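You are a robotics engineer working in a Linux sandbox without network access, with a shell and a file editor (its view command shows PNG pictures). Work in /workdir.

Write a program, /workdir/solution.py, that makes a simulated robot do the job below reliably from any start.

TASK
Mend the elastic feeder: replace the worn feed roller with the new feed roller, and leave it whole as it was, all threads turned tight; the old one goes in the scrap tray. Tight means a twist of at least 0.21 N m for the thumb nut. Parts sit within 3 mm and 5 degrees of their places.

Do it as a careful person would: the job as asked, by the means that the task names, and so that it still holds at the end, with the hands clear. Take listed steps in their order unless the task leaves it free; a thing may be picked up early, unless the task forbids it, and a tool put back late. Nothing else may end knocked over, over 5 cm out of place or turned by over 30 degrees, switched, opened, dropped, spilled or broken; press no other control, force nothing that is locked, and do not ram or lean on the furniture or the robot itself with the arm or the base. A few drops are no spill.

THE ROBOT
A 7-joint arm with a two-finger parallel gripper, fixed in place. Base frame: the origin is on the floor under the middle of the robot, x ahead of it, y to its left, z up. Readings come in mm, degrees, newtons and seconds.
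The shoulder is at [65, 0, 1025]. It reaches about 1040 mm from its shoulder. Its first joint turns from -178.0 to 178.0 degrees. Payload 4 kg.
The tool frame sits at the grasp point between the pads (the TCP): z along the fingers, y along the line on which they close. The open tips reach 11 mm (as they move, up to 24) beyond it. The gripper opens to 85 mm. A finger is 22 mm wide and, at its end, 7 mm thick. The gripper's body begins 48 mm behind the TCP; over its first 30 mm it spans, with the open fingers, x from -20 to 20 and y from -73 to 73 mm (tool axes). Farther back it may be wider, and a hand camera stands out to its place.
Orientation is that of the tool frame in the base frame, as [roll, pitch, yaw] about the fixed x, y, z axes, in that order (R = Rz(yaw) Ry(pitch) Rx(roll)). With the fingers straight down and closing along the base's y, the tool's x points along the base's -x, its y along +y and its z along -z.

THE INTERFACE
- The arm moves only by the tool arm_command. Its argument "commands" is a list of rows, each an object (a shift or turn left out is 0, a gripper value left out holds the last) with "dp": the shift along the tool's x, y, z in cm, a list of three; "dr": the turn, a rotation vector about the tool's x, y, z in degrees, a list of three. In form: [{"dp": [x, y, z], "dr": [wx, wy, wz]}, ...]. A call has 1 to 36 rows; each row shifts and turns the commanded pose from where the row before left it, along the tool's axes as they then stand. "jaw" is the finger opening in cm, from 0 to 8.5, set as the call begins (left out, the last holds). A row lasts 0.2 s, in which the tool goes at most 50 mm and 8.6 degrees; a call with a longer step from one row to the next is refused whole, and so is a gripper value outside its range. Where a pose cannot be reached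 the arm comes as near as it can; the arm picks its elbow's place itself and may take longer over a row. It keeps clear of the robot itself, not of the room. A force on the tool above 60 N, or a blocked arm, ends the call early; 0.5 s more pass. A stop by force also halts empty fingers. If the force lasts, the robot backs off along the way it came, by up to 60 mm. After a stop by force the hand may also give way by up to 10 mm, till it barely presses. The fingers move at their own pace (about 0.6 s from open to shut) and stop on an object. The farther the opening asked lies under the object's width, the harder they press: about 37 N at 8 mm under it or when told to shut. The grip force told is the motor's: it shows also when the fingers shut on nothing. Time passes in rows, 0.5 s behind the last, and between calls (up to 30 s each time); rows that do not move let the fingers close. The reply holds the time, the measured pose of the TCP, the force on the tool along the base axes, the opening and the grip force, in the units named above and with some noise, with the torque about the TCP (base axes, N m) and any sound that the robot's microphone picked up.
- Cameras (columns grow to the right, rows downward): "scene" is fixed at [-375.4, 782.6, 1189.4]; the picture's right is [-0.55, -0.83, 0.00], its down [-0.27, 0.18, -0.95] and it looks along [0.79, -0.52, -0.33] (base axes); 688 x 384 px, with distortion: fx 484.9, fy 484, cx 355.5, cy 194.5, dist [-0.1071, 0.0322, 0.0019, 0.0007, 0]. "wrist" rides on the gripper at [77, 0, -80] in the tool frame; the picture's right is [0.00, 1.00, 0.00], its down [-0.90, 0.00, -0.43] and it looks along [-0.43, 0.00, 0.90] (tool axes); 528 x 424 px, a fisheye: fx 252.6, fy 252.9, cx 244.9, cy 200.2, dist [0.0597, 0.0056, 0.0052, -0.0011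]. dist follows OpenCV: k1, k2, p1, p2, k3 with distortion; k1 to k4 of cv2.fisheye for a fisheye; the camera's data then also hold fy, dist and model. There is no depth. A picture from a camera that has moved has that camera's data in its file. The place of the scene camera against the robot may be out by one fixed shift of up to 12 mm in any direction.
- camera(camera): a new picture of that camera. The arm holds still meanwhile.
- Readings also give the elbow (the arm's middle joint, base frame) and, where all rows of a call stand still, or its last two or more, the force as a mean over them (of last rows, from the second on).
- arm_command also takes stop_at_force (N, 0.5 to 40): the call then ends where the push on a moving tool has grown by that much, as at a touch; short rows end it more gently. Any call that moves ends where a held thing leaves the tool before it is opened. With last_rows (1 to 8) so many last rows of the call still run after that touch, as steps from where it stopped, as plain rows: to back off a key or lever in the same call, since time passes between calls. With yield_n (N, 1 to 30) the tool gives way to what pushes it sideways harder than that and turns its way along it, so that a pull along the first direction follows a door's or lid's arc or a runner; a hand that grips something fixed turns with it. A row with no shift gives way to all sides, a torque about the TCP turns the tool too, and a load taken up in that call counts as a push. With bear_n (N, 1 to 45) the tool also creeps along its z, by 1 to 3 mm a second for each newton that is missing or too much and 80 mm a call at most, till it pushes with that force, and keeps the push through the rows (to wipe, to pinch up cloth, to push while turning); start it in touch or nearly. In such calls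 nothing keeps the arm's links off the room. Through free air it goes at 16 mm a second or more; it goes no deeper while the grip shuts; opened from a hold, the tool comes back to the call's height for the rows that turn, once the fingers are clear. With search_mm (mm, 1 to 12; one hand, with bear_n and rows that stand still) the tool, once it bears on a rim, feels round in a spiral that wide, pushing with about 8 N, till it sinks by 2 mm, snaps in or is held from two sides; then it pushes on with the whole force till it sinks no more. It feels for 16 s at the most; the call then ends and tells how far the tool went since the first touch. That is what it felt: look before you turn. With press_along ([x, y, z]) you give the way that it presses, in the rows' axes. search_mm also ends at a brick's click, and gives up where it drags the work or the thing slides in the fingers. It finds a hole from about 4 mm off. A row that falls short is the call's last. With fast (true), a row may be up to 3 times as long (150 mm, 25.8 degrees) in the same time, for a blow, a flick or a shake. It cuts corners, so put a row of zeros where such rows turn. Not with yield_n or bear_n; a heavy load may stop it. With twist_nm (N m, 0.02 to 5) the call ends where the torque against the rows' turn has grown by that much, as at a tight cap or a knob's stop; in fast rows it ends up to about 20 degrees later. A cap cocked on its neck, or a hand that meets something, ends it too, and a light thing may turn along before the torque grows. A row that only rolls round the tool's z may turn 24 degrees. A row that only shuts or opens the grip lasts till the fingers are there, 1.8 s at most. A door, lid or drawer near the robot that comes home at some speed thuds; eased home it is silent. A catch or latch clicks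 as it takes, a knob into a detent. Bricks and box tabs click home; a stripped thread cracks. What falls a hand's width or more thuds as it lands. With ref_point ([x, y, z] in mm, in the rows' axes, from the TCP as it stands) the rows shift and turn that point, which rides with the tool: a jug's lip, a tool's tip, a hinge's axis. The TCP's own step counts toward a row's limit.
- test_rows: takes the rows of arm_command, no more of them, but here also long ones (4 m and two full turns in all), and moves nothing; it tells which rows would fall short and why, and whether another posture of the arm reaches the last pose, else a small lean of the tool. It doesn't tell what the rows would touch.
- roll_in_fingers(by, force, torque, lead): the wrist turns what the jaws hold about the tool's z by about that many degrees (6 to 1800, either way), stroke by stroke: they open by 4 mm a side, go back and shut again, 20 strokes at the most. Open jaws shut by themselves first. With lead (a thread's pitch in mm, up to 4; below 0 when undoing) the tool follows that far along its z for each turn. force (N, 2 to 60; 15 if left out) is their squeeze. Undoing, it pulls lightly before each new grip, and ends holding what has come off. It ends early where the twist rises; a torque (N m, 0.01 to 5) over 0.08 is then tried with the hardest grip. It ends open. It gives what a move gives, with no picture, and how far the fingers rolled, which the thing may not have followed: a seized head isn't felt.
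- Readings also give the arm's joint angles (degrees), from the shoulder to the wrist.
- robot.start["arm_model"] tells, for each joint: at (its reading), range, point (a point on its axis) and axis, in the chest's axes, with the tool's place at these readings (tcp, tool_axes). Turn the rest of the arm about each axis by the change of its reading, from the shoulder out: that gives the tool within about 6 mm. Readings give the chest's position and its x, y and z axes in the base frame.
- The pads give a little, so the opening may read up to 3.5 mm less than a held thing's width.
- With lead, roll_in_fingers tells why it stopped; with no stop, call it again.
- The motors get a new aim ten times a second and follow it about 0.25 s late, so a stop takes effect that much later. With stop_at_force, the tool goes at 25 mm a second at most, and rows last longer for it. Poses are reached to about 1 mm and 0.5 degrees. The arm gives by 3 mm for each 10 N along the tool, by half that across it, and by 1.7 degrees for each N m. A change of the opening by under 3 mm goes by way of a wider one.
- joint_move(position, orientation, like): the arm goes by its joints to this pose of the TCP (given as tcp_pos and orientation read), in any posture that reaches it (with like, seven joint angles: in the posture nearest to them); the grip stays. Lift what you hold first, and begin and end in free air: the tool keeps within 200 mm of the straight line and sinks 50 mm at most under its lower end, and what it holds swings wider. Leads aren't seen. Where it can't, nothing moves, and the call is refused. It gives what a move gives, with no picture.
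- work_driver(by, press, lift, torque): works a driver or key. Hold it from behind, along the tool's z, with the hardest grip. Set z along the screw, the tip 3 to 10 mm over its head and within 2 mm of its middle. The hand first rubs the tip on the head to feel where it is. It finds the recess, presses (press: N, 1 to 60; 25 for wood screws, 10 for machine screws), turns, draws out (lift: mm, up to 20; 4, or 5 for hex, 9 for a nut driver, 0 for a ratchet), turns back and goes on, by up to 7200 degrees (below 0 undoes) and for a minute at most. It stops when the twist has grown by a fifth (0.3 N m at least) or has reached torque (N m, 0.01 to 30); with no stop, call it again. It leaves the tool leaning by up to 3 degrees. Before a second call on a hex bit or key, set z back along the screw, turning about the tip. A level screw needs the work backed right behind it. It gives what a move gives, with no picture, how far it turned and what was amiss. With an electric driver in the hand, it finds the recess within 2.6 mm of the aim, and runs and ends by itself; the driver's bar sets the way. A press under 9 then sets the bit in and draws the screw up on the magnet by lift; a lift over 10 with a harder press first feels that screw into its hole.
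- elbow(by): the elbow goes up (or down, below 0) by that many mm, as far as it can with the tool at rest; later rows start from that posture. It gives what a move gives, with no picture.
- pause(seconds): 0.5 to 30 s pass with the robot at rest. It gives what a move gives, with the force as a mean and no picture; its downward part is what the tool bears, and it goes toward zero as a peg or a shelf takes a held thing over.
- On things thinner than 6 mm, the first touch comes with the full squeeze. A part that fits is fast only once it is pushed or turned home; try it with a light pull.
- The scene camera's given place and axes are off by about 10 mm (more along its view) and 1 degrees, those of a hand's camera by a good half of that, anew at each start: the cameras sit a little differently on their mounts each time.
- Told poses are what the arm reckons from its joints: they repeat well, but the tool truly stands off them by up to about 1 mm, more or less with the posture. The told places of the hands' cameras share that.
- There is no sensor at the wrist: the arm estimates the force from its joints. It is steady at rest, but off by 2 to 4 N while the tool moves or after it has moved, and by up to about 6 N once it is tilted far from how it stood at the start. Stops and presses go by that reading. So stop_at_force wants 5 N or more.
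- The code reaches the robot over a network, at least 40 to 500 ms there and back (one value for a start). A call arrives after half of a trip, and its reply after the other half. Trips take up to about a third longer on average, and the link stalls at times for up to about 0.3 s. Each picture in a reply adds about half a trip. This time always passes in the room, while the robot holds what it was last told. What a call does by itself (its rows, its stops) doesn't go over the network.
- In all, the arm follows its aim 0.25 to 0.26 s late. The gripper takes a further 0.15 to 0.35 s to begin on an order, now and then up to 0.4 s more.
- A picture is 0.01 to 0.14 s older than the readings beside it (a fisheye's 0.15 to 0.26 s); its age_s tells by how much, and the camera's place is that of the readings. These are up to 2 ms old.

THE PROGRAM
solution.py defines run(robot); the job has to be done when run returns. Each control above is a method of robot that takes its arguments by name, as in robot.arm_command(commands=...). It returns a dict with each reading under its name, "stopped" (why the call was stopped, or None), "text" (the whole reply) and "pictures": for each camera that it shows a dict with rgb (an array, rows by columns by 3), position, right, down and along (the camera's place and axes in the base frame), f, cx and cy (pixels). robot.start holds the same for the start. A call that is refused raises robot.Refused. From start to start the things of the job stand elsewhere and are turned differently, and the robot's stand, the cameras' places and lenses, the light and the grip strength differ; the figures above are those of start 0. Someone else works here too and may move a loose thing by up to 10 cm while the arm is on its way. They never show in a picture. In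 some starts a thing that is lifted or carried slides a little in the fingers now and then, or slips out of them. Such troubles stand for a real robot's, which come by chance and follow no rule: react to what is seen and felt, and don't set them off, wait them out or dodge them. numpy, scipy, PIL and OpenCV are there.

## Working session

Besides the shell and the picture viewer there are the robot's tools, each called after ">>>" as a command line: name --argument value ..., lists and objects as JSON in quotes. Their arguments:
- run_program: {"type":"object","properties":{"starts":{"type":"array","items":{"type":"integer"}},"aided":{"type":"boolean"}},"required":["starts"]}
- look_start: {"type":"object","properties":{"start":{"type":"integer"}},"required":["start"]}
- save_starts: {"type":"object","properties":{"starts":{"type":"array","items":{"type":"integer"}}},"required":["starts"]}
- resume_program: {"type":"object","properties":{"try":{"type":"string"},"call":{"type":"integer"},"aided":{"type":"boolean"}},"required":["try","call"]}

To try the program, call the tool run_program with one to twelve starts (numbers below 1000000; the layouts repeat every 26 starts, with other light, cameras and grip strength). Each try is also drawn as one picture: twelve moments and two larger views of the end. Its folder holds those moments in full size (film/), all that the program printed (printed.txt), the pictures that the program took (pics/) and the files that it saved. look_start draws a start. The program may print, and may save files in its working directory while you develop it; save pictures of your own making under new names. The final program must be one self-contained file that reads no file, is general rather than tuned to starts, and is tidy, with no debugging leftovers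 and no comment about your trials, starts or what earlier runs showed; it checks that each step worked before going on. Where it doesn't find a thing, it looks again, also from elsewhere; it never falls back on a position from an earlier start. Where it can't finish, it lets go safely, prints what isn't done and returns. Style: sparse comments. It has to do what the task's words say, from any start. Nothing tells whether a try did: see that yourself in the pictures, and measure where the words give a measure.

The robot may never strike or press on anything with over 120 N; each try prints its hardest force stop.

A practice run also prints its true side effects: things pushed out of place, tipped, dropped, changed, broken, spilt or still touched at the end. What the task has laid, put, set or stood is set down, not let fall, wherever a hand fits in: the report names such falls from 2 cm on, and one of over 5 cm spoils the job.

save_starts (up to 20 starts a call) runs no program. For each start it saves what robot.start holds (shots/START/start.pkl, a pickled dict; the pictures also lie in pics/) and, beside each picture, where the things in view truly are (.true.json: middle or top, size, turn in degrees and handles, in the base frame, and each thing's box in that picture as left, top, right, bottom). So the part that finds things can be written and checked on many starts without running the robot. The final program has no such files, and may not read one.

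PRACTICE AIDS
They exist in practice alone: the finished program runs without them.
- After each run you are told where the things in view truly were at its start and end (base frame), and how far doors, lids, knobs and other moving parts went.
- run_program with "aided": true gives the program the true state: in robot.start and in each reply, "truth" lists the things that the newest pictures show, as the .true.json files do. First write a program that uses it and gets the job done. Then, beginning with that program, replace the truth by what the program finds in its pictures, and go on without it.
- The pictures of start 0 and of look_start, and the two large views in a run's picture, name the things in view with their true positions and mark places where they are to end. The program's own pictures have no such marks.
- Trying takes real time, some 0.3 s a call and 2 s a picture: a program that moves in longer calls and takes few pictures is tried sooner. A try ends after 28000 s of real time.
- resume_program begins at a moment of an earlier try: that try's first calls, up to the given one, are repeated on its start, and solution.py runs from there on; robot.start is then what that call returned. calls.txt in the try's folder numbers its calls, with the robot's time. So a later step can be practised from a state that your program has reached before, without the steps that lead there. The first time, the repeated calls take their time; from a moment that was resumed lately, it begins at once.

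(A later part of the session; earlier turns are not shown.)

```bash
cd /workdir; wc -l src/*.py; cat src/a_geometry.py src/b_vision.py
```

```text
  176 src/a_geometry.py
  311 src/b_vision.py
   93 src/c_feeder.py
  133 src/d_bench.py
  136 src/e_arm.py
  121 src/f_setup.py
  540 src/g_job.py
 1510 total
"""Replaces the worn feed roller of the elastic feeder. Lengths in mm, angles in degrees."""
from functools import partial
from itertools import islice

import cv2
import numpy as np
from scipy import ndimage
from scipy.optimize import least_squares
from scipy.spatial.transform import Rotation

UP = np.array([0.0, 0.0, 1.0])
inv = np.linalg.inv
norm = np.linalg.norm

SHOULDER = np.array([60.0, 0.0, 1025.0])
ARM_LENGTH, HAND_LENGTH = 735.0, 309.5
REACH = 705.0           # from the shoulder's axis, with the fingers straight down
DOWN = np.diag([1.0, -1.0, -1.0, 1.0])


class Failed(Exception):
    """The job cannot be finished."""


class Mishap(Exception):
    """A step went wrong and may be tried again."""


# ---------------------------------------------------------------- poses (4 x 4)

def pose(shift=(0, 0, 0), turn=(0, 0, 0)):
    m = np.eye(4)
    m[:3, :3] = Rotation.from_rotvec(turn, degrees=True).as_matrix()
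    m[:3, 3] = shift
    return m


def upright(place, yaw):
    return pose(place, (0, 0, yaw))


def apply(m, points):
    return points @ m[:3, :3].T + m[:3, 3]


def turn_of(m):
    return Rotation.from_matrix(m[:3, :3]).as_rotvec(degrees=True)


def yaw_of(m):
    return np.degrees(np.arctan2(m[1, 0], m[0, 0]))


def tilt_of(m):
    return np.degrees(np.arccos(min(1.0, abs(m[2, 2]))))


def wrap(angle, period=360):
    return (angle + period / 2) % period - period / 2


def heading(angle):
    return np.array([np.cos(np.radians(angle)), np.sin(np.radians(angle)), 0.0])


def gap(a, b):
    return np.hypot(a[0] - b[0], a[1] - b[1])


def azimuth(place):
    return np.degrees(np.arctan2(place[..., 1] - SHOULDER[1], place[..., 0] - SHOULDER[0]))


def finger_reach(opening):
    return np.interp(opening, [0, 30, 40, 52.5, 65, 85], [24.3, 23.9, 22.8, 20.8, 18.1, 11.3])


# ---------------------------------------------------------------- shapes
# An edge is an array of (point, tangent); a solid is (centre, half sizes, is it round).

def ring(radius, z, u=0.0, count=None):
    a = np.linspace(0, 2 * np.pi, count or max(20, int(radius * 2.4)), endpoint=False)
    c, s, o = np.cos(a), np.sin(a), 0 * a
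    return np.stack([np.c_[u + radius * c, radius * s, o + z], np.c_[-s, c, o]], 1)


def rim(a, b, z, corner, v=0.0):
    sides = []
    for s in (-1, 1):
        sides += [[(x, v + s * b, z), (-s, 0, 0)] for x in np.linspace(corner - a, a - corner, int(a / 2))]
        sides += [[(s * a, v + y, z), (0, s, 0)] for y in np.linspace(corner - b, b - corner, int(b / 1.5))]
    return np.array(sides, float)


def teeth(z):
    return np.concatenate([ring(21.7, z, count=48)[::2], ring(19.3, z, count=48)[1::2]])


def rod(radius, low, high, u=0.0):
    return np.array([u, 0, (low + high) / 2]), np.array([radius, radius, (high - low) / 2]), True


def block(low, high):
    return np.add(low, high) / 2, np.abs(np.subtract(high, low)) / 2, False


def hand_solids(opening):
    y, tip = opening / 2, finger_reach(opening)
    solids = [block((-22, -45, -100), (22, 45, -53))]
    for s in (-1, 1):
        solids += [block((-12.5, s * (y - 0.7), tip - 42), (12.5, s * (y + 10), tip + 1.5)),
                   block((-15, s * (y + 4), tip - 50), (15, s * (y + 24), tip - 26)),
                   block((-19, s * max(y - 8, 14), -60), (19, s * 80, tip - 43))]
    return solids


def hidden(points, eye, solids):
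    """Which points lie behind one of the solids, seen from the eye."""
    ray = eye - points
    ray[np.abs(ray) < 1e-6] = 1e-6
    out = np.zeros(len(points), bool)
    for centre, half, is_round in solids:
        p = points - centre
        t0, t1 = (-half - p) / ray, (half - p) / ray
        enter, leave = np.minimum(t0, t1).max(1), np.maximum(t0, t1).min(1)
        if is_round:
            a, b = (ray[:, :2] ** 2).sum(1), (p[:, :2] * ray[:, :2]).sum(1)
            root = np.sqrt(np.maximum(b * b - a * ((p[:, :2] ** 2).sum(1) - half[0] ** 2), 0))
            enter, leave = np.maximum(enter, (-b - root) / a), np.minimum(leave, (-b + root) / a)
        out |= np.minimum(leave, 1) > np.maximum(enter, 0) + 1e-6
    return out


class Kind:
    """A flat-topped thing, with its origin in the middle of its underside.

    top: the edges of its top face, the outline first; foot: the lower outline of its wall;
    bite: how far above its underside the finger tips hold it; pitch: the turn that leaves it alike;
    hub: the radius and height of the boss that it stands on.
    """

    def __init__(self, size, colour, top, foot=None, bite=1.5, pitch=None, hub=(0.0, 0.0)):
        self.length, self.width, self.height = size
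        self.round = self.length == self.width
        self.colour, self.top, self.foot, self.pitch = colour, top, foot, pitch
        self.hub_radius, self.hub = hub
        face = (ring(self.width / 2, 0, count=32) if self.round else top[0])[:, 0] * (1, 1, 0)
        self.corners = np.r_[face + UP * self.hub, face + UP * self.height]
        half = np.array([self.length / 2 + 1, self.width / 2 + 1, self.height / 2 - 0.6])
        self.solids = [(UP * self.height / 2, half, self.round)]
        self.depth = bite + finger_reach(self.width)

    def inverted(self):
        top = [ring(self.width / 2 - 0.2, self.height - self.hub), ring(self.hub_radius, self.height), ring(4.3, self.height)]
        return Kind((self.length, self.width, self.height), self.colour, top, ring(self.width / 2 - 0.4, 0, count=len(top[0])))


def plate(colour, post_hole):
    holes = np.concatenate([ring(post_hole if abs(u) > 50 else 4.6, 8, u) for u in (-78, -20.5, 20.5, 78)])
    return Kind((190, 52, 8), colour, [rim(95, 26, 8, 7), holes], rim(95, 26, 0, 7), 1.0, 180)


def roller(colour):
    return Kind((40, 40, 30), colour, [ring(19.75, 30), ring(10.7, 30.6), ring(4.3, 30)], bite=17.0)


WHEEL = Kind((44, 44, 18), 'red', [ring(21.7, 18), ring(4.4, 18)], ring(21.5, 3.6, count=52), 2.0, hub=(8.8, 3.6))
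NUT = Kind((30, 30, 15), 'brass', [ring(15, 14.9), ring(4.35, 14.8)], ring(14.8, 4.8, count=36), 2.0, hub=(8.0, 4.8))
GEAR = Kind((40, 40, 12), 'pale', [teeth(12), ring(4.15, 12)], pitch=15)
TOP_PLATE, BEARING_PLATE = plate('green', 4.6), plate('pale', 7.2)
NEW_ROLLER, WORN_ROLLER, PINCH_ROLLER = roller('black'), roller('brown'), roller('red')
BASE = Kind((200, 112, 16), 'green', [rim(99.9, 55.8, 15.7, 4), rim(85.3, 9.15, 16.2, 2, -43)],
            rim(99.9, 55.8, 0.8, 4), pitch=360)
TRAY = Kind((120, 100, 32), 'yellow', [rim(60, 50, 32, 9)], rim(60, 50, 0, 9), pitch=180)
SHAFTS = [rod(4, 16, 101, -20.5), rod(4, 16, 79, 20.5)] + [
    rod(r, 16, z, u) for u in (-78, 78) for r, z in ((12, 50), (7, 73), (4, 96))]


# ---------------------------------------------------------------- vision

def tints(rgb):
    rgb = rgb + 6.0
    return np.log(rgb[..., 0] / rgb[..., 1]), np.log(rgb[..., 2] / rgb[..., 1]), rgb.max(-1)


def balanced(rgb):
    """The picture without its colour cast, judged by the blue mat."""
    red, blue, light = tints(cv2.GaussianBlur(rgb, (0, 0), 1.5)[::3, ::3])
    mat = (red < -0.12) & (blue - red > 0.25) & (light > 40)
    if mat.mean() < 0.04:
        return rgb
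    cast = np.clip([np.median(red[mat]) + 0.46, 0, np.median(blue[mat]) - 0.15], -0.15, 0.15)
    return rgb * np.exp(-cast).astype(np.float32)


class View:
    """A picture, with the camera's pose and the hand that stands in it."""

    def __init__(self, picture, camera, tool=None, opening=85.0):
        self.picture, self.camera, self.tool, self.opening = picture, camera, tool, opening
        self.rgb = balanced(cv2.GaussianBlur(picture['rgb'].astype(np.float32), (0, 0), 0.7))

    def project(self, points, camera=None):
        pic, k = self.picture, self.picture['dist']
        q = apply(inv(self.camera if camera is None else camera), points)
        if pic.get('model') == 'fisheye':
            r = np.hypot(q[..., 0], q[..., 1]) + 1e-9
            t = np.arctan2(r, q[..., 2])
            scale = t * np.polyval([k[3], k[2], k[1], k[0], 1], t * t) / r
            x, y, inside = q[..., 0] * scale, q[..., 1] * scale, t < 1.12
        else:
            depth = np.maximum(q[..., 2], 1e-3)
            a, b = q[..., 0] / depth, q[..., 1] / depth
            r2 = np.minimum(a * a + b * b, 2)
            scale = np.polyval([k[4], k[1], k[0], 1], r2)
            x = a * scale + 2 * k[2] * a * b + k[3] * (r2 + 2 * a * a)
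            y = b * scale + 2 * k[3] * a * b + k[2] * (r2 + 2 * b * b)
            inside = r2 < 1.2
        uv = np.stack([pic['f'] * x + pic['cx'], pic.get('fy', pic['f']) * y + pic['cy']], -1)
        uv[~inside] = -1000
        return uv

    def sees(self, points, bodies=()):
        """Which points are in the picture and not behind the hand or the (pose, solids) given."""
        flat = points.reshape(-1, 3)
        uv = self.project(flat)
        seen = ((uv > 3) & (uv < np.array(self.rgb.shape[1::-1]) - 4)).all(1)
        if self.tool is not None:
            bodies = [*bodies, (self.tool, hand_solids(self.opening))]
        for m, solids in bodies:
            back = inv(m)
            seen[seen] = ~hidden(apply(back, flat[seen]), apply(back, self.camera[:3, 3]), solids)
        return seen.reshape(points.shape[:-1])

    def edges_of(self, kind, place, bodies=()):
        """The kind's edges that show at this place, in its own frame, with the number of each one's group."""
        edges = [*kind.top, *([] if kind.foot is None else [kind.foot])]
        use = [np.ones(len(e), bool) for e in edges]
        if kind.foot is not None:
            ray = apply(inv(place), self.camera[:3, 3]) - kind.foot[:, 0]
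            facing = (np.cross(kind.foot[:, 1], UP) * ray).sum(1)
            wall = (kind.top[0][0, 0, 2] - kind.foot[0, 0, 2]) * self.picture['f'] * facing / (ray * ray).sum(1)
            use[0], use[-1] = (wall < 0.5) | (wall > 3.5), wall >= 0.5
        group = np.concatenate([np.full(len(e), i) for i, e in enumerate(edges)])
        edges = np.concatenate(edges)
        use = np.concatenate(use) & self.sees(apply(place, edges[:, 0]), bodies)
        return edges[use], group[use]

    def outline_of(self, kind, place, bodies=()):
        """The edges of the kind's silhouette at this place, in its own frame."""
        uv = self.project(apply(place, kind.corners)).astype(np.float32)
        loop = kind.corners[cv2.convexHull(uv, returnPoints=False)[:, 0]]
        edges = [(a + t * (b - a), (b - a) / norm(b - a)) for a, b in zip(loop, np.roll(loop, -1, 0)) if norm(b - a) > 0.1
                 for t in np.arange(1.4, norm(b - a), 2.8) / norm(b - a)]
        edges = np.reshape(edges, (-1, 2, 3))
        return edges[self.sees(apply(place, edges[:, 0]), bodies)]

    def sample(self, uv):
        return cv2.remap(self.rgb, uv.astype(np.float32), None, cv2.INTER_LINEAR)

    def edge_shifts(self, uv, normal, reach):
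        """For each point the step along its normal to the best edge near by, and its strength."""
        steps = np.arange(-reach - 1, reach + 1.1, 0.5)
        line = uv[:, None] + steps[:, None] * normal[:, None]
        along = normal[:, None, ::-1] * (1, -1)
        profile = sum(self.sample(line + t * along) for t in (-0.8, 0, 0.8)) / 3
        slope = norm(profile[:, 2:] - profile[:, :-2], axis=2)
        left, mid, right = slope[:, :-2], slope[:, 1:-1], slope[:, 2:]
        strength = mid / (profile[:, 2:-2].mean(2) + 30)
        strength = strength / np.hypot(strength, 0.15) * ((mid >= left) & (mid > right))
        best = np.argmax(strength * np.exp(-0.5 * (steps[2:-2] / reach) ** 2), 1)
        at = np.arange(len(uv)), best
        peak = 0.25 * (left[at] - right[at]) / np.minimum(left[at] - 2 * mid[at] + right[at], -1e-6)
        return steps[2:-2][best] + np.clip(peak, -0.25, 0.25), strength[at]


def colour_mask(rgb, colour):
    red, blue, light = tints(rgb)
    return {'mat': lambda: (red < -0.2) & (blue > 0.05) & (blue < 0.45) & (light > 40),
            'green': lambda: (red < -0.06) & (blue < 0.05) & (blue > -0.4),
            'red': lambda: (red > 0.6) | ((red > 0.3) & (blue > -0.15)),
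            'brass': lambda: (blue < -0.45) & (red > 0) & (red < 0.6),
            'yellow': lambda: (blue < -0.6) & (red > 0) & (red < 0.4),
            'pale': lambda: (red > -0.15) & (red < 0.3) & (blue > -0.4) & (blue < 0.2) & (light > 45),
            'brown': lambda: (red > -0.1) & (red < 0.45) & (blue > -0.5) & (blue < 0.15) & (light < 160),
            'black': lambda: (np.abs(red) < 0.3) & (np.abs(blue) < 0.3) & (light < 85)}[colour]()


def fit_edges(shots, model, spread, reaches, start=None):
    """Fits model edges to pictures.

    shots: (view, edges in the body's frame); model(x): a (camera, body) pair of poses for each
    shot; spread: how far each parameter may be from zero. Gives x and how well each edge was found.
    """
    spread = np.asarray(spread, float)
    x = np.zeros(len(spread)) if start is None else start

    def pixels(x, step=0.0):
        return [view.project(apply(body, edges[:, 0] + step * edges[:, 1]), camera)
                for (view, edges), (camera, body) in zip(shots, model(x))]

    for reach in reaches:
        found = []
        for (view, _), uv, ahead in zip(shots, pixels(x), pixels(x, 0.2)):
            normal = (ahead - uv)[:, ::-1] * (1, -1)
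            normal /= norm(normal, axis=1, keepdims=True) + 1e-9
            found.append((normal, *view.edge_shifts(uv, normal, reach)))
        normal, shift, strength = map(np.concatenate, zip(*found))
        uv = np.concatenate(pixels(x))
        slopes = np.stack([((np.concatenate(pixels(x + d)) - uv) * normal).sum(1) / 0.01
                           for d in 0.01 * np.eye(len(x))], 1).clip(-50, 50)
        step = np.zeros(len(x))
        for scale in np.geomspace(reach, max(0.6, reach / 4), 5):
            weight = 0.5 * strength ** 2 / (1 + ((shift - slopes @ step) / scale) ** 2) ** 2
            step = np.linalg.solve(slopes.T @ (weight[:, None] * slopes) + np.diag(spread ** -2),
                                   slopes.T @ (weight * shift) - x / spread ** 2)
        x = x + step
    return x, strength * np.exp(-0.5 * (shift - slopes @ step) ** 2)


def ground_grid(centre, span, step):
    g = np.arange(-span, span + step / 2, step)
    return np.dstack([*np.meshgrid(centre[0] + g, centre[1] + g, indexing='ij'), np.zeros((len(g), len(g)))])


def correlate(image, kernel):
    return cv2.filter2D(image.astype(np.float32), -1, kernel.astype(np.float32), borderType=cv2.BORDER_CONSTANT)


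def on_face(kind, x, y):
    if kind.round:
        r = np.hypot(x, y)
        return (r < kind.width / 2 - 2) & (r > (12 if kind.height > 25 else 6))
    inside = (np.abs(x) < kind.length / 2 - 2) & (np.abs(y) < kind.width / 2 - 2)
    return inside & (y > -33) if kind is BASE else inside


def face_maps(view, kind, grid, bodies):
    """The picture laid on a level grid: the grain of its edges (two maps) and the kind's colour."""
    flat = view.sample(view.project(grid))
    seen = cv2.resize(view.sees(grid[::3, ::3], bodies).astype(np.uint8), grid.shape[:2])
    seen = cv2.erode(seen, np.ones((3, 3)))
    dx, dy = (g / (flat.mean(2, keepdims=True) + 30) for g in np.gradient(flat, axis=(0, 1)))
    gain = seen / ((dx * dx + dy * dy).sum(2) + 0.06 ** 2)
    return (gain * (dx * dx - dy * dy).sum(2), gain * (2 * dx * dy).sum(2),
            colour_mask(flat, kind.colour) * seen + 0.5 * (1 - seen))


def face_score(maps, kind, place, half, step):
    grain = np.zeros((2, 2 * half + 1, 2 * half + 1))
    for edges in kind.top:
        tangent = edges[:, 1] @ place[:3, :3].T
        twice = 2 * np.arctan2(tangent[:, 1], tangent[:, 0])
        cell = tuple(np.round(apply(place, edges[:, 0])[:, :2] / step).astype(int).T + half)
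        for kernel, part in zip(grain, (np.cos(twice), np.sin(twice))):
            np.add.at(kernel, cell, -part / len(edges) / len(kind.top))
    local = apply(inv(place), ground_grid((0, 0), half * step, step))
    face = on_face(kind, local[..., 0], local[..., 1])
    edge = sum(correlate(m, cv2.GaussianBlur(k, (0, 0), 0.6)) for m, k in zip(maps, grain))
    return edge * correlate(maps[2], face / face.sum())


def peaks(score, grid, apart, count):
    for _ in range(count):
        if score.max() > 0.08:
            cell = np.unravel_index(score.argmax(), score.shape)
            score = score * (norm(grid - grid[cell], axis=2) >= apart)
            yield cell


def matches(view, items, centre, span, yaws, bodies=(), count=3):
    """Upright poses, level with centre, where the top faces of the (kind, seat) items match the picture."""
    size = max(abs(seat[0, 3]) + np.hypot(kind.length, 0 if kind.round else kind.width) / 2 for kind, seat in items)
    step = float(np.clip(norm(view.camera[:3, 3] - centre) / 230, 0.6, 1.6)) * (1 if size < 30 else 1.5)
    half = int(size / step) + 5
    grid = ground_grid(centre, span + half * step, step) + UP * centre[2]
    maps = [face_maps(view, kind, grid + UP * (seat[2, 3] + kind.height), bodies) for kind, seat in items]
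    best, best_yaw = np.zeros(grid.shape[:2]), np.zeros(grid.shape[:2])
    for yaw in yaws:
        score = np.mean([face_score(m, kind, upright((0, 0, 0), yaw) @ seat, half, step)
                         for m, (kind, seat) in zip(maps, items)], 0)
        best_yaw[score > best] = yaw
        best = np.maximum(best, score)
    best[norm(grid - centre, axis=2) > span] = 0
    return [upright(grid[cell], best_yaw[cell]) for cell in peaks(best, grid, 6, count)]


def colour_share(view, kind, place, bodies=()):
    face = ground_grid((0, 0), kind.length / 2, kind.width / 16).reshape(-1, 3) + UP * kind.top[0][0, 0, 2]
    face = apply(place, face[on_face(kind, face[:, 0], face[:, 1])])
    face = face[view.sees(face, bodies)]
    return colour_mask(view.sample(view.project(face)[None]), kind.colour).mean() if len(face) > 9 else 0.0


def settle(view, kind, expected, spread, first, bodies):
    top = pose(UP * kind.height)

    def placed(x):
        return expected @ top @ pose(x[:3], x[3:]) @ inv(top)

    place = first
    offset = inv(expected @ top) @ place @ top
    x = np.r_[offset[:3, 3], turn_of(offset)]
    for reaches in ((3, 2), (2, 1.5, 1.5)):
        edges, group = view.edges_of(kind, place, bodies)
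        if len(edges) < 16:
            return place, 0.0
        x, found = fit_edges([(view, edges)], lambda x: [(view.camera, placed(x))], spread, reaches, x)
        place = placed(x)
    shares = [found[group == i].sum() / max((group == i).sum(), 0.4 * len(e)) for i, e in enumerate(kind.top)]
    return place, np.prod(shares) ** (1 / len(shares)) * colour_share(view, kind, place, bodies)


def refine(view, kind, expected, spread, first=None, bodies=()):
    """The pose near the expected one that fits best, starting at first, and how well it fits (0 to 1).

    spread: how far it may be off along x, y and z, and about x, y and z.
    """
    first = expected if first is None else first
    spread = [*spread[:5], 0.01 if kind.round else spread[5]]

    def at_phase(angle):
        turn = pose(turn=UP * angle)
        return settle(view, kind, expected @ turn, spread, first @ turn, bodies)

    if kind is not GEAR:
        return at_phase(0)
    wave = sum(at_phase(k * kind.pitch / 3)[1] * np.exp(2j * np.pi * k / 3) for k in range(3))
    return at_phase(np.angle(wave) / (2 * np.pi) * kind.pitch)


def sightings(view, kind, expected, span, swing=90, bodies=(), count=3):
    """Things of this kind that lie flat near the expected pose and level with it, as (pose, quality)."""
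    turns = [-5, 0, 5] if kind is GEAR else [0] if kind.round else np.arange(-swing, swing + 1, 3)
    firsts = matches(view, [(kind, np.eye(4))], expected[:3, 3], span, yaw_of(expected) + np.array(turns), bodies, count)
    return [refine(view, kind, first, (4, 4, 0.4, 0.3, 0.3, 4), bodies=bodies) for first in firsts]


def patches(views, kind, centre, span, bodies, count):
    """Points, level with centre, at which the views agree on a patch of the kind's colour and size."""
    step, scores = 3.0, []
    grid = ground_grid(centre, span, step) + UP * centre[2]
    for view in views:
        colour = colour_mask(view.sample(view.project(grid)), kind.colour)
        colour[colour] = view.sees(grid[colour], bodies)
        near, round_it = (ndimage.gaussian_filter(colour * 1.0, size * kind.width / step) for size in (0.15, 0.6))
        scores.append(near - round_it)
    return [grid[cell] for cell in peaks(np.sort(scores, 0)[-3:].mean(0), grid, kind.width / 2, count)]


def fit_outline(views, kind, place, bodies, rounds):
    """The pose near the one given, tipped any way, whose silhouette fits the views best, and how well (0 to 1)."""
    middle = pose(UP * kind.height / 2)
    spread = [4, 4, 4, 10, 10, 0.01 if kind.round else 10]

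    def placed(x):
        return place @ middle @ pose(x[:3], x[3:]) @ inv(middle)

    for reaches in rounds:
        shots = [(view, edges) for view in views for edges in [view.outline_of(kind, place, bodies)] if len(edges) > 12]
        if len(shots) < 2:
            return place, 0.0
        x, found = fit_edges(shots, lambda x: [(view.camera, placed(x)) for view, _ in shots], spread, reaches)
        place = placed(x)
    inner = [view.project(apply(place, edges[:, 0] * 0.7 + middle[:3, 3] * 0.3)) for view, edges in shots]
    colour = np.concatenate([colour_mask(view.sample(uv[None]), kind.colour)[0] for (view, _), uv in zip(shots, inner)])
    return place, found.mean() * np.sqrt(colour.mean())


def tumbled(views, kind, middle, bodies):
    """A round thing that lies any way up about this middle, as (pose, quality)."""
    tips = [(0, 0), *((45, yaw) for yaw in range(0, 360, 60)), *((90, yaw) for yaw in range(0, 180, 30))]
    firsts = [upright(middle, yaw) @ pose(turn=(0, tilt, 0)) @ pose(-UP * (kind.height + kind.hub) / 2) for tilt, yaw in tips]
    rough = sorted((fit_outline(views, kind, first, bodies, [(6, 4), (4, 3)]) for first in firsts), key=lambda s: -s[1])
    return best_of(fit_outline(views, kind, place, bodies, [(3, 2), (2, 2), (2, 1.5)]) for place, _ in rough[:3])


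def ranked(found, least):
    """The distinct poses among the (pose, quality) found that are good enough, the best first."""
    while best_of(found)[1] > least:
        place = best_of(found)[0]
        found = [entry for entry in found if gap(entry[0][:3, 3], place[:3, 3]) > 20]
        yield place


def best_of(found):
    return max(found, key=lambda entry: entry[1], default=(None, 0.0))
```

```bash
cd /workdir; cat src/c_feeder.py src/d_bench.py
```

```text
# ---------------------------------------------------------------- the feeder

class Part:
    """On its shaft a part is rise above its seat; off it, rise is None and place is its pose.

    One that lies tipped by tilt, toward the x of its place, has the place that it would have if righted about its middle.
    """

    def __init__(self, name, kind, seat=None, rise=0.0):
        self.name, self.kind, self.seat, self.rise = name, kind, seat, rise
        self.place, self.tilt, self.hand_yaw, self.fell = None, 0.0, None, False

    @property
    def seated(self):
        return self.rise == 0


class Feeder:
    """Its frame has x along the plates and the origin on the bench, under the middle of the base."""

    def __init__(self):
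        self.pose = None
        self.wheel = Part('hand wheel', WHEEL, pose((-20.5, 0, 81)))
        self.nuts = [Part('thumb nut', NUT, pose((u, 0, 81))) for u in (-78, 78)]
        self.top = Part('top plate', TOP_PLATE, pose((0, 0, 73)))
        self.gears = [Part('gear', GEAR, upright((u, 0, 58), yaw)) for u, yaw in ((-20.5, 0), (20.5, 7.5))]
        self.bearing = Part('bearing plate', BEARING_PLATE, pose((0, 0, 50)))
        self.worn = Part('worn feed roller', WORN_ROLLER, pose((-20.5, 0, 16)))
        self.new = Part('new feed roller', NEW_ROLLER, pose((-20.5, 0, 16)), None)
        self.stack = [self.wheel, *self.nuts, self.top, *self.gears, self.bearing]
        self.parts = [*self.stack, self.worn, self.new]

    def items(self):
        fixed = [(BASE, np.eye(4)), (PINCH_ROLLER, pose((20.5, 0, 16)))]
        return fixed + [(part.kind, part.seat) for part in self.parts if part.seated]

    def bodies(self, at, without=None):
        return [(at, SHAFTS)] + [(at @ seat, kind.solids) for kind, seat in self.items() if seat is not without]

    def place_of(self, part):
        return part.place if part.rise is None else self.pose @ part.seat @ pose(UP * part.rise)

    def record(self, part, place):
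        part.place, part.rise, part.tilt = place, None, tilt_of(place) if tilt_of(place) > 12 else 0.0
        if tilt_of(place) > 4:
            axis, half = place[:3, 2] * np.sign(place[2, 2]), UP * part.kind.height / 2
            yaw = np.degrees(np.arctan2(axis[1], axis[0])) if part.kind.round else yaw_of(place)
            part.place = place = upright(apply(place, half) - half, yaw)
        if part.seat is not None and not part.tilt:
            offset = inv(self.pose @ part.seat) @ place
            if norm(offset[:2, 3]) < 2.5 and (part.kind.round or abs(wrap(yaw_of(offset), 180)) < 3):
                part.rise = offset[2, 3] if offset[2, 3] > 2.5 else 0.0

    def shelves(self, point=None):
        """The heights of the bench, the base and the plates; with a point, of those under it."""
        u, v, _ = (0, 0, 0) if point is None else np.abs(apply(inv(self.pose), point))
        return [0.0] + [seat[2, 3] + kind.height for kind, seat in self.items()
                        if not kind.round and u < kind.length / 2 and v < kind.width / 2]

    def edges(self, view, at, bodies=()):
        items, found = self.items(), []
        for kind, seat in items:
            if kind is not GEAR:
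                others = [(at @ s, k.solids) for k, s in items if s is not seat]
                edges = view.edges_of(kind, at @ seat, [(at, SHAFTS), *others, *bodies])[0]
                edges[:, 0] += seat[:3, 3]
                found.append(edges)
        return np.concatenate(found)

    def fit(self, view, at, bodies=(), rise=0.01):
        """The pose near the one given that fits the picture best, and how well it fits (0 to 1)."""
        for reaches in ((6, 4, 3), (2, 1.5, 1.5)):
            edges = self.edges(view, at, bodies)
            if len(edges) < 30:
                return at, 0.0
            x, found = fit_edges([(view, edges)], lambda x: [(view.camera, at @ upright(x[:3], x[3]))],
                                 [4, 4, rise, 2], reaches)
            at = at @ upright(x[:3], x[3])
        return at, agreement(edges, found)

    def search(self, view, centre, span, yaws, bodies=(), rise=0.01):
        items = self.items()
        plates = [seat[2, 3] for kind, seat in items if not kind.round and kind is not BASE]
        showing = [(kind, seat) for kind, seat in items if kind is BASE or seat[2, 3] >= max(plates, default=0)]
        return best_of(self.fit(view, at, bodies, rise) for at in matches(view, showing, centre, span, yaws, bodies))


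def agreement(edges, found):
    """The share found of the lengthwise or of the crosswise edges, whichever is less."""
    weights = edges[:, 1, :2] ** 2
    return (found @ weights / np.maximum(weights.sum(0), 15)).min()


# ---------------------------------------------------------------- room on the bench
# Room is reckoned in discs about the tool: (x, y, radius, height over the bench).

LEANS = (35, -55)       # the hand's lean before and after a quarter turn of a part; its camera goes down first
LEANING_HAND = [(-220, 0, 50, 80), (-280, 0, 50, 115), (-160, 0, 50, 45), (-100, 0, 50, 25), (-45, 0, 65, 25),
                (60, 0, 55, 25), (125, 0, 45, 25), (170, 0, 50, 115)]


def hand_discs(width):
    discs = [(0, 0, 50, 80), (40, 0, 24, 45), (80, 0, 32, 80)]
    for s in (-1, 1):
        discs += [(0, s * (width / 2 + 10), 13, 5), (0, s * (width / 2 + 20), 16, 25), (0, s * 56, 24, 45)]
    return discs


def part_discs(kind, height=0):
    if kind.round:
        return [(0, 0, kind.width / 2, height)]
    r = kind.width / 4
    return [(x, y, r + 2, height) for x in np.linspace(r - kind.length / 2, kind.length / 2 - r, 8) for y in (-r, r)]


def extent(kind, place, extra=0.0):
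    return place, kind.length / 2 + extra, kind.width / 2 + extra, kind.height


def depth_in(cells):
    """How deep each cell lies in the region, in cells; below zero outside it."""
    return ndimage.distance_transform_edt(cells) - ndimage.distance_transform_edt(~cells) + 0.5 - cells


def broad(cells, radius):
    """What is left of a region without its parts narrower than the radius, with a margin."""
    return ndimage.distance_transform_edt(ndimage.distance_transform_edt(cells) <= radius) < radius + 4


def hull(cells):
    points = np.argwhere(cells)[:, ::-1].astype(np.int32)
    return cv2.fillConvexPoly(np.zeros(cells.shape, np.uint8), cv2.convexHull(points), 1) > 0


class Bench:
    """The space over the bench counts as free where a camera has seen the mat through it."""
    STEP, SPAN = 5.0, 800.0

    def __init__(self, centre, views):
        self.level = centre[2]
        self.grid = ground_grid(centre, self.SPAN, self.STEP) + UP * self.level
        self.radius = norm((self.grid - SHOULDER)[..., :2], axis=2)
        self.free = {height: np.zeros(self.radius.shape, bool) for height in (0, 5, 25, 45, 80, 115)}
        for view in views:
            mat = colour_mask(cv2.GaussianBlur(view.rgb, (0, 0), 1.3), 'mat').astype(np.uint8)
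            mat, below = cv2.morphologyEx(mat, cv2.MORPH_OPEN, np.ones((3, 3))), False
            for height, free in self.free.items():
                points = self.grid + UP * height
                clear = cv2.remap(mat, view.project(points).astype(np.float32), None, cv2.INTER_NEAREST) > 0
                clear[clear] = view.sees(points[clear])
                free |= clear | below
                below = free
        labels, _ = ndimage.label(ndimage.binary_opening(self.free[0]))
        mat = hull(labels == np.bincount(labels[labels > 0], minlength=2)[1:].argmax() + 1)
        self.inside = depth_in(mat) * self.STEP
        flat = ~broad(~self.free[0], 38 / self.STEP)    # small patches are prints on the mat
        self.printed = ~self.free[0] & flat
        aisle = hull(mat | (self.radius < 150)) & (self.inside < 10)
        for height, free in self.free.items():
            free[:] = free | aisle if height else free
            free |= flat & ~broad(~free, 38 / self.STEP)
        self.free[0] &= mat

    def read(self, chart, points):
        cells = (points - self.grid[0, 0])[..., :2].reshape(-1, 2) / self.STEP
        return ndimage.map_coordinates(chart, cells.T, order=1, mode='nearest').reshape(points.shape[:-1])

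    def holds(self, point):
        return self.read(self.inside, point) > -25

    def under(self, place, length, width):
        local = apply(inv(place), self.grid)
        return (np.abs(local[..., 0]) < length) & (np.abs(local[..., 1]) < width)

    def mark(self, thing, free):
        place, length, width, top = thing
        cells = self.under(place, length, width)
        self.printed[cells] = False
        for height, layer in self.free.items():
            if free or height < top:
                layer[cells & ((self.inside > 0) | (height > 0))] = free

    def room(self, things):
        """For each height the distance to the nearest obstacle, these things included."""
        taken = [(self.under(place, length, width), top) for place, length, width, top in things]
        return {height: depth_in(free & ~np.any([cells for cells, top in taken if top > height], 0)) * self.STEP
                for height, free in self.free.items()}

    def margins(self, room, points, yaw, discs):
        return np.array([self.read(room[height], points + heading(yaw) * x + heading(yaw + 90) * y) - radius
                         for x, y, radius, height in discs])

    def crowding(self, room, points, yaw, discs):
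        """A cost, like a detour in mm, for discs that come close to obstacles."""
        margins = self.margins(room, points, yaw, discs) - [[8 * (disc[3] >= 80)] for disc in discs]
        return np.maximum(16 - margins.min(0), 0) ** 2 + 300 * np.maximum(4 - margins, 0).sum(0)

    def spot(self, kind, things, near, yaw, leans=()):
        """A free place for a part and the hand round it, near the point given and turned about as given."""
        room = self.room(things)
        cells = (room[0] > 10) & (self.radius > 300) & (self.radius < REACH - 8)
        points = self.grid[cells]
        if not len(points):
            raise Failed('there is no room on the bench')
        way = self.read(room[115], np.linspace(near, points, 8)).min(0)
        cost = norm(points - near, axis=1) + 200 * (way < 115) + 2 * np.maximum(80 - self.inside[cells], 0)
        if kind.round:
            cost += 150 * (depth_in(self.printed)[cells] * self.STEP > -kind.width / 2)
        discs = [*hand_discs(kind.width), *part_discs(kind), *part_discs(kind, 115), *(LEANING_HAND if leans else [])]
        options = []
        for turn in range(-180, 180, 15):
            total = (cost + 0.3 * abs(turn) + self.crowding(room, points, yaw + turn, discs)
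                     + 1e5 * (np.abs(wrap(yaw + turn - azimuth(points))) > 140))
            for lean in leans:
                wrist = apply(upright(UP * 30, yaw + turn) @ pose(turn=(0, lean, 0)), UP * HAND_LENGTH) + points
                span = norm(wrist - SHOULDER, axis=1)
                total += 1e5 * ((span < 340) | (span > ARM_LENGTH - 35))
            options.append((upright(points[total.argmin()], yaw + turn), -total.min()))
        return best_of(options)[0]

    def passable(self, way, discs):
        room = self.room([])
        discs = [(0, 0, 50, 115), (0, -56, 24, 115), (0, 56, 24, 115), (80, 0, 32, 115), *discs]
        return all(self.margins(room, tool[None, :3, 3], yaw_of(tool), discs).min() > 0 for tool in way)
```

```bash
cd /workdir; cat src/e_arm.py src/f_setup.py
```

```text
# ---------------------------------------------------------------- the arm

STILL = {'dp': [0, 0, 0], 'dr': [0, 0, 0]}


def hand(place, yaw, lean=0.0):
    """The tool with the fingers down, leaning outward as asked or as far as it takes to reach the place."""
    for angle in lean + np.array(sorted(np.arange(-20, 40, 0.5), key=abs)):
        tool = pose(place, np.cross(heading(azimuth(place)), UP) * angle) @ upright((0, 0, 0), yaw) @ DOWN
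        if 255 < norm(apply(tool, -UP * HAND_LENGTH) - SHOULDER) < ARM_LENGTH - 6:
            return tool
    raise Failed('a place is out of reach')


def raised(tool, by):
    return pose(UP * by) @ tool


def tool_pose(reply):
    return pose(reply['tcp_pos'], Rotation.from_euler('xyz', reply['orientation'], degrees=True).as_rotvec(degrees=True))


def camera_pose(picture):
    axes = np.array([picture['right'], picture['down'], picture['along']]).T
    return pose(picture['position'], Rotation.from_matrix(axes).as_rotvec(degrees=True))


class Arm:
    """Keeps track of the commanded pose (aim), on which all rows build."""

    def __init__(self, robot):
        self.robot, self.holding = robot, None
        self.note(robot.start, True)
        self.mount = inv(self.tool) @ camera_pose(robot.start['pictures']['wrist'])

    def note(self, reply, anew=False):
        self.reply, self.tool, self.width = reply, tool_pose(reply), reply['gripper_width']
        self.stopped, self.wrist = reply.get('stopped') or '', reply['joint angles'][6]
        anew = anew or any(words in reply.get('text', '') for words in ('now the measured one', 'out of reach'))
        lost = self.holding is not None and self.width < self.holding - 4
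        if anew or lost:
            self.aim = self.tool
        if lost:
            self.holding = None
            raise Mishap('it slipped from the fingers')
        if 'left the tool' in self.stopped:
            raise Mishap('it slid in the fingers')
        return anew

    def look(self):
        picture = self.robot.camera(camera='wrist')['pictures']['wrist']
        return View(picture, self.tool @ self.mount, self.tool, self.width)

    def way(self, target, step):
        """Poses from the aim to the target, turning the way round that the last joint allows."""
        start, origin = self.aim, np.zeros(3)
        sweep = azimuth(target[:3, 3]) - azimuth(start[:3, 3])
        swing = wrap(yaw_of(target) - yaw_of(start) - sweep + self.wrist) - self.wrist + sweep
        tip = turn_of(inv(upright(origin, swing) @ start) @ target)
        shift = target[:3, 3] - start[:3, 3]
        count = int(np.ceil(max(norm(shift) / step, (abs(swing) + norm(tip)) / 8.4, 1)))
        return [upright(start[:3, 3] + t * shift, t * swing) @ pose(turn=turn_of(start)) @ pose(turn=t * tip)
                for t in np.linspace(0, 1, count + 1)]

    def go(self, target, step=40.0, wait=0, rest=0, **options):
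        """Straight to the target; tells whether the rows ran to their end."""
        way = self.way(target, step)
        moves = [inv(a) @ b for a, b in zip(way, way[1:])]
        rows = [{'dp': (m[:3, 3] / 10).tolist(), 'dr': turn_of(m).tolist()} for m in moves]
        rows, line = [STILL] * wait + rows + [STILL] * rest, target[:3, 3] - way[0][:3, 3]
        for first in range(0, len(rows), 36):
            if self.note(self.robot.arm_command(commands=rows[first:first + 36], **options)):
                return False
            if self.stopped:
                share = np.clip((self.tool - way[0])[:3, 3] @ line / max(line @ line, 1e-6), 0, 1)
                self.aim = way[round(share * len(moves))].copy()
                self.aim[:3, 3] = way[0][:3, 3] + share * line
                return False
        self.aim = target
        return True

    def move(self, target, rest=2, **options):
        """Through free air, making sure that the tool arrives."""
        for _ in range(3):
            self.go(target, rest=rest, **options)
            error = inv(target) @ self.tool
            if norm(error[:3, 3]) < 1.4 and norm(turn_of(error)) < 0.7:
                return
            if norm(self.reply['wrist_force']) > 25 or 'force' in self.stopped:
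                raise Mishap('the arm met something')
            self.aim = self.tool
        if norm(error[:3, 3]) > 5:
            raise Mishap('the arm did not get to its place')

    def swing(self, to):
        """By the joints, round the shoulder at its height, to a pose from which the camera looks over the bench."""
        start = azimuth(self.tool[:3, 3])
        for angle in np.linspace(start, to, int(abs(to - start) / 75) + 2)[1:]:
            target = hand(SHOULDER + heading(angle) * 400, angle, 14)
            turn = Rotation.from_matrix(target[:3, :3]).as_euler('xyz', degrees=True)
            self.note(self.robot.joint_move(position=target[:3, 3].tolist(), orientation=turn.tolist(),
                                            like=[float(angle), 15, 0, 85, 0, 65, 0]))
            self.aim = target
        self.move(target)

    def lift_elbow(self):
        self.note(self.robot.elbow(by=250))

    def jaws(self, opening):
        self.holding = None
        self.note(self.robot.arm_command(commands=[STILL], jaw=opening / 10))

    def grip(self, width):
        self.jaws(width - 9)
        if not width - 4 < self.width < width + 4:
            raise Mishap('the fingers did not close on it')
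        self.holding = self.width

    def roll(self, angle, advance=0.0, **options):
        """Rolls about the fingers and goes along them, after a wait for the jaws."""
        count = int(np.ceil(abs(angle) / 23.9))
        rows = [STILL] * 3 + [{'dp': [0, 0, advance / count / 10], 'dr': [0, 0, angle / count]}] * count
        self.aim = self.aim @ pose(UP * advance, UP * angle)
        reply = self.robot.arm_command(commands=rows, **options)
        self.note(reply, bool(reply['stopped']))

    def feel_down(self):
        """Feels round for the way in, then pushes down as far as it goes."""
        down = (-self.aim[2, :3]).tolist()
        self.note(self.robot.arm_command(commands=[STILL] * 2, bear_n=6, search_mm=4, press_along=down), True)

    def tighten(self, torque, lead):
        self.note(self.robot.roll_in_fingers(by=720, force=15, torque=torque, lead=lead), True)
        return 'rose to the torque' in self.stopped


# ---------------------------------------------------------------- getting to know the bench

USUAL_BENCH = 700.0     # only where the search for the bench's height begins
BESIDE_WHEEL = 32.0     # along the top plate, where the fingers have room


def mat_azimuth(picture):
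    view = View(picture, camera_pose(picture))
    grid = ground_grid(SHOULDER, 1400, 10) + UP * USUAL_BENCH
    labels, count = ndimage.label(ndimage.binary_opening(colour_mask(view.sample(view.project(grid)), 'mat')))
    return azimuth(grid[labels == np.bincount(labels[labels > 0]).argmax()].mean(0)) if count else 0.0


def survey(arm, angles):
    """Wide views from these directions, from the height of the shoulder."""
    if arm.aim[2, 3] < SHOULDER[2] - 10:
        arm.move(hand(np.r_[arm.aim[:2, 3], SHOULDER[2]], yaw_of(arm.aim)), rest=0)
    for angle in angles:
        arm.swing(float(np.clip(wrap(angle), -170, 170)))
        yield arm.look()


def sight_feeder(feeder, view, level):
    """Looks for the hand wheel, then for the whole feeder round it."""
    wheel = feeder.wheel.seat[2, 3]
    found = sightings(view, WHEEL, pose(np.r_[view.camera[:2, 3], level + wheel]), 480)
    places = [place[:3, 3] - UP * wheel for place, quality in sorted(found, key=lambda s: -s[1])[:2] if quality > 0.3]
    return best_of(feeder.search(view, place, 30, np.arange(0, 360, 4), rise=10) for place in places)


def find_feeder(arm, feeder, middle):
    """Sets the feeder's rough pose and gives the wide views taken."""
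    side = np.sign(azimuth(arm.tool[:3, 3]) - middle) or 1
    views = []
    for turns in ((30, 0, -30), (-60, 60), (100, 140), (-100, -140)):
        new = list(survey(arm, middle + side * np.array(turns)))
        views += new
        for change in (0, -40, 40, -80, 80):
            for view in reversed(new):
                feeder.pose, quality = sight_feeder(feeder, view, USUAL_BENCH + change)
                if quality > 0.48:
                    return views
    raise Failed('the feeder is not to be seen')


def along_feeder(feeder):
    """The turn from the feeder's yaw to that of a hand which closes across the plates."""
    return 180 * (abs(wrap(yaw_of(feeder.pose) - azimuth(feeder.pose[:3, 3]))) > 90)


def fit_mount(arm, feeder, views, seen):
    """Fits the camera's place on the hand and the feeder's pose to the views; gives the worst view's quality."""
    mount, start = arm.mount, feeder.pose
    corners = np.array([(u, v, z) for u in (-90, 90) for v, z in ((-56, 16), (56, 16), (0, 96))], float)
    targets = [view.project(apply(at, corners)) for view, at in zip(views, seen)]
    spread = np.array([8, 8, 8, 1, 1, 1, 20, 20, 0.01, 4])

    def model(x):
        return [(view.tool @ mount @ pose(x[:3], x[3:6]), start @ upright(x[6:9], x[9])) for view in views]

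    def misfit(x):
        pixels = [view.project(apply(at, corners), camera) for view, (camera, at) in zip(views, model(x))]
        return np.r_[np.clip(np.ravel(pixels) - np.ravel(targets), -60, 60), x / spread]

    x = least_squares(misfit, np.zeros(10), loss='soft_l1', x_scale=spread).x
    for reaches in ((5, 4, 3), (2, 2, 1.5)):
        shots = []
        for view, (camera, at) in zip(views, model(x)):
            view.camera = camera
            shots.append((view, feeder.edges(view, at)))
        x, found = fit_edges(shots, model, spread, reaches, x)
    arm.mount, feeder.pose = mount @ pose(x[:3], x[3:6]), start @ upright(x[6:9], x[9])
    for view in views:
        view.camera = view.tool @ arm.mount
    shares = np.split(found, np.cumsum([len(edges) for _, edges in shots]))
    return min(agreement(edges, share) for (_, edges), share in zip(shots, shares))


def close_views(arm, feeder):
    """Views of the feeder from several sides, and where it seems to be in each."""
    views, seen = [], []
    arm.move(hand(np.r_[feeder.pose[:2, 3], SHOULDER[2]], yaw_of(feeder.pose) + along_feeder(feeder)), rest=0)
    for back, aside, height, turn in ((40, 0, 230, 0), (0, 0, 165, -75), (20, 70, 190, 0), (20, -70, 190, 0), (0, 0, 165, 75)):
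        facing = upright(feeder.pose[:3, 3], yaw_of(feeder.pose) + along_feeder(feeder) + turn)
        arm.move(hand(apply(facing, np.array([-back, aside, height])), yaw_of(facing)), rest=3)
        view = arm.look()
        at, quality = feeder.search(view, feeder.pose[:3, 3], 30, yaw_of(feeder.pose) + np.arange(-6, 7, 2), rise=10)
        if quality < 0.45:
            at, quality = sight_feeder(feeder, view, feeder.pose[2, 3])
            views, seen = ([], []) if quality > 0.45 else (views, seen)
        if quality > 0.45:
            feeder.pose = at
            views.append(view)
            seen.append(at)
    return views, seen


def calibrate(arm, feeder):
    """Measures the camera's mount, the feeder's pose and, by a touch on the top plate, the bench's height."""
    for _ in range(3):
        views, seen = close_views(arm, feeder)
        if len(views) < 4 or fit_mount(arm, feeder, views, seen) < 0.42:
            continue
        plate = feeder.top.seat[2, 3] + TOP_PLATE.height + finger_reach(0)
        touch = hand(apply(feeder.pose, np.array([BESIDE_WHEEL, 0, plate])), yaw_of(feeder.pose) + along_feeder(feeder))
        arm.move(raised(touch, 55))
        if feeder.fit(arm.look(), feeder.pose)[1] < 0.42:
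            arm.move(raised(touch, 80))
            continue
        reached = arm.go(raised(touch, -30), step=2.5, stop_at_force=6)
        error = arm.tool[2, 3] - touch[2, 3] + 0.4
        arm.move(raised(touch, 55 + max(error, 0)))
        if not reached and abs(error) < 25:
            arm.mount, feeder.pose = pose(-UP * error) @ arm.mount, raised(feeder.pose, error)
            for view in views:
                view.camera = view.tool @ arm.mount
            fit_mount(arm, feeder, views, [feeder.pose] * len(views))
            return views
    raise Failed('the feeder cannot be measured')
```

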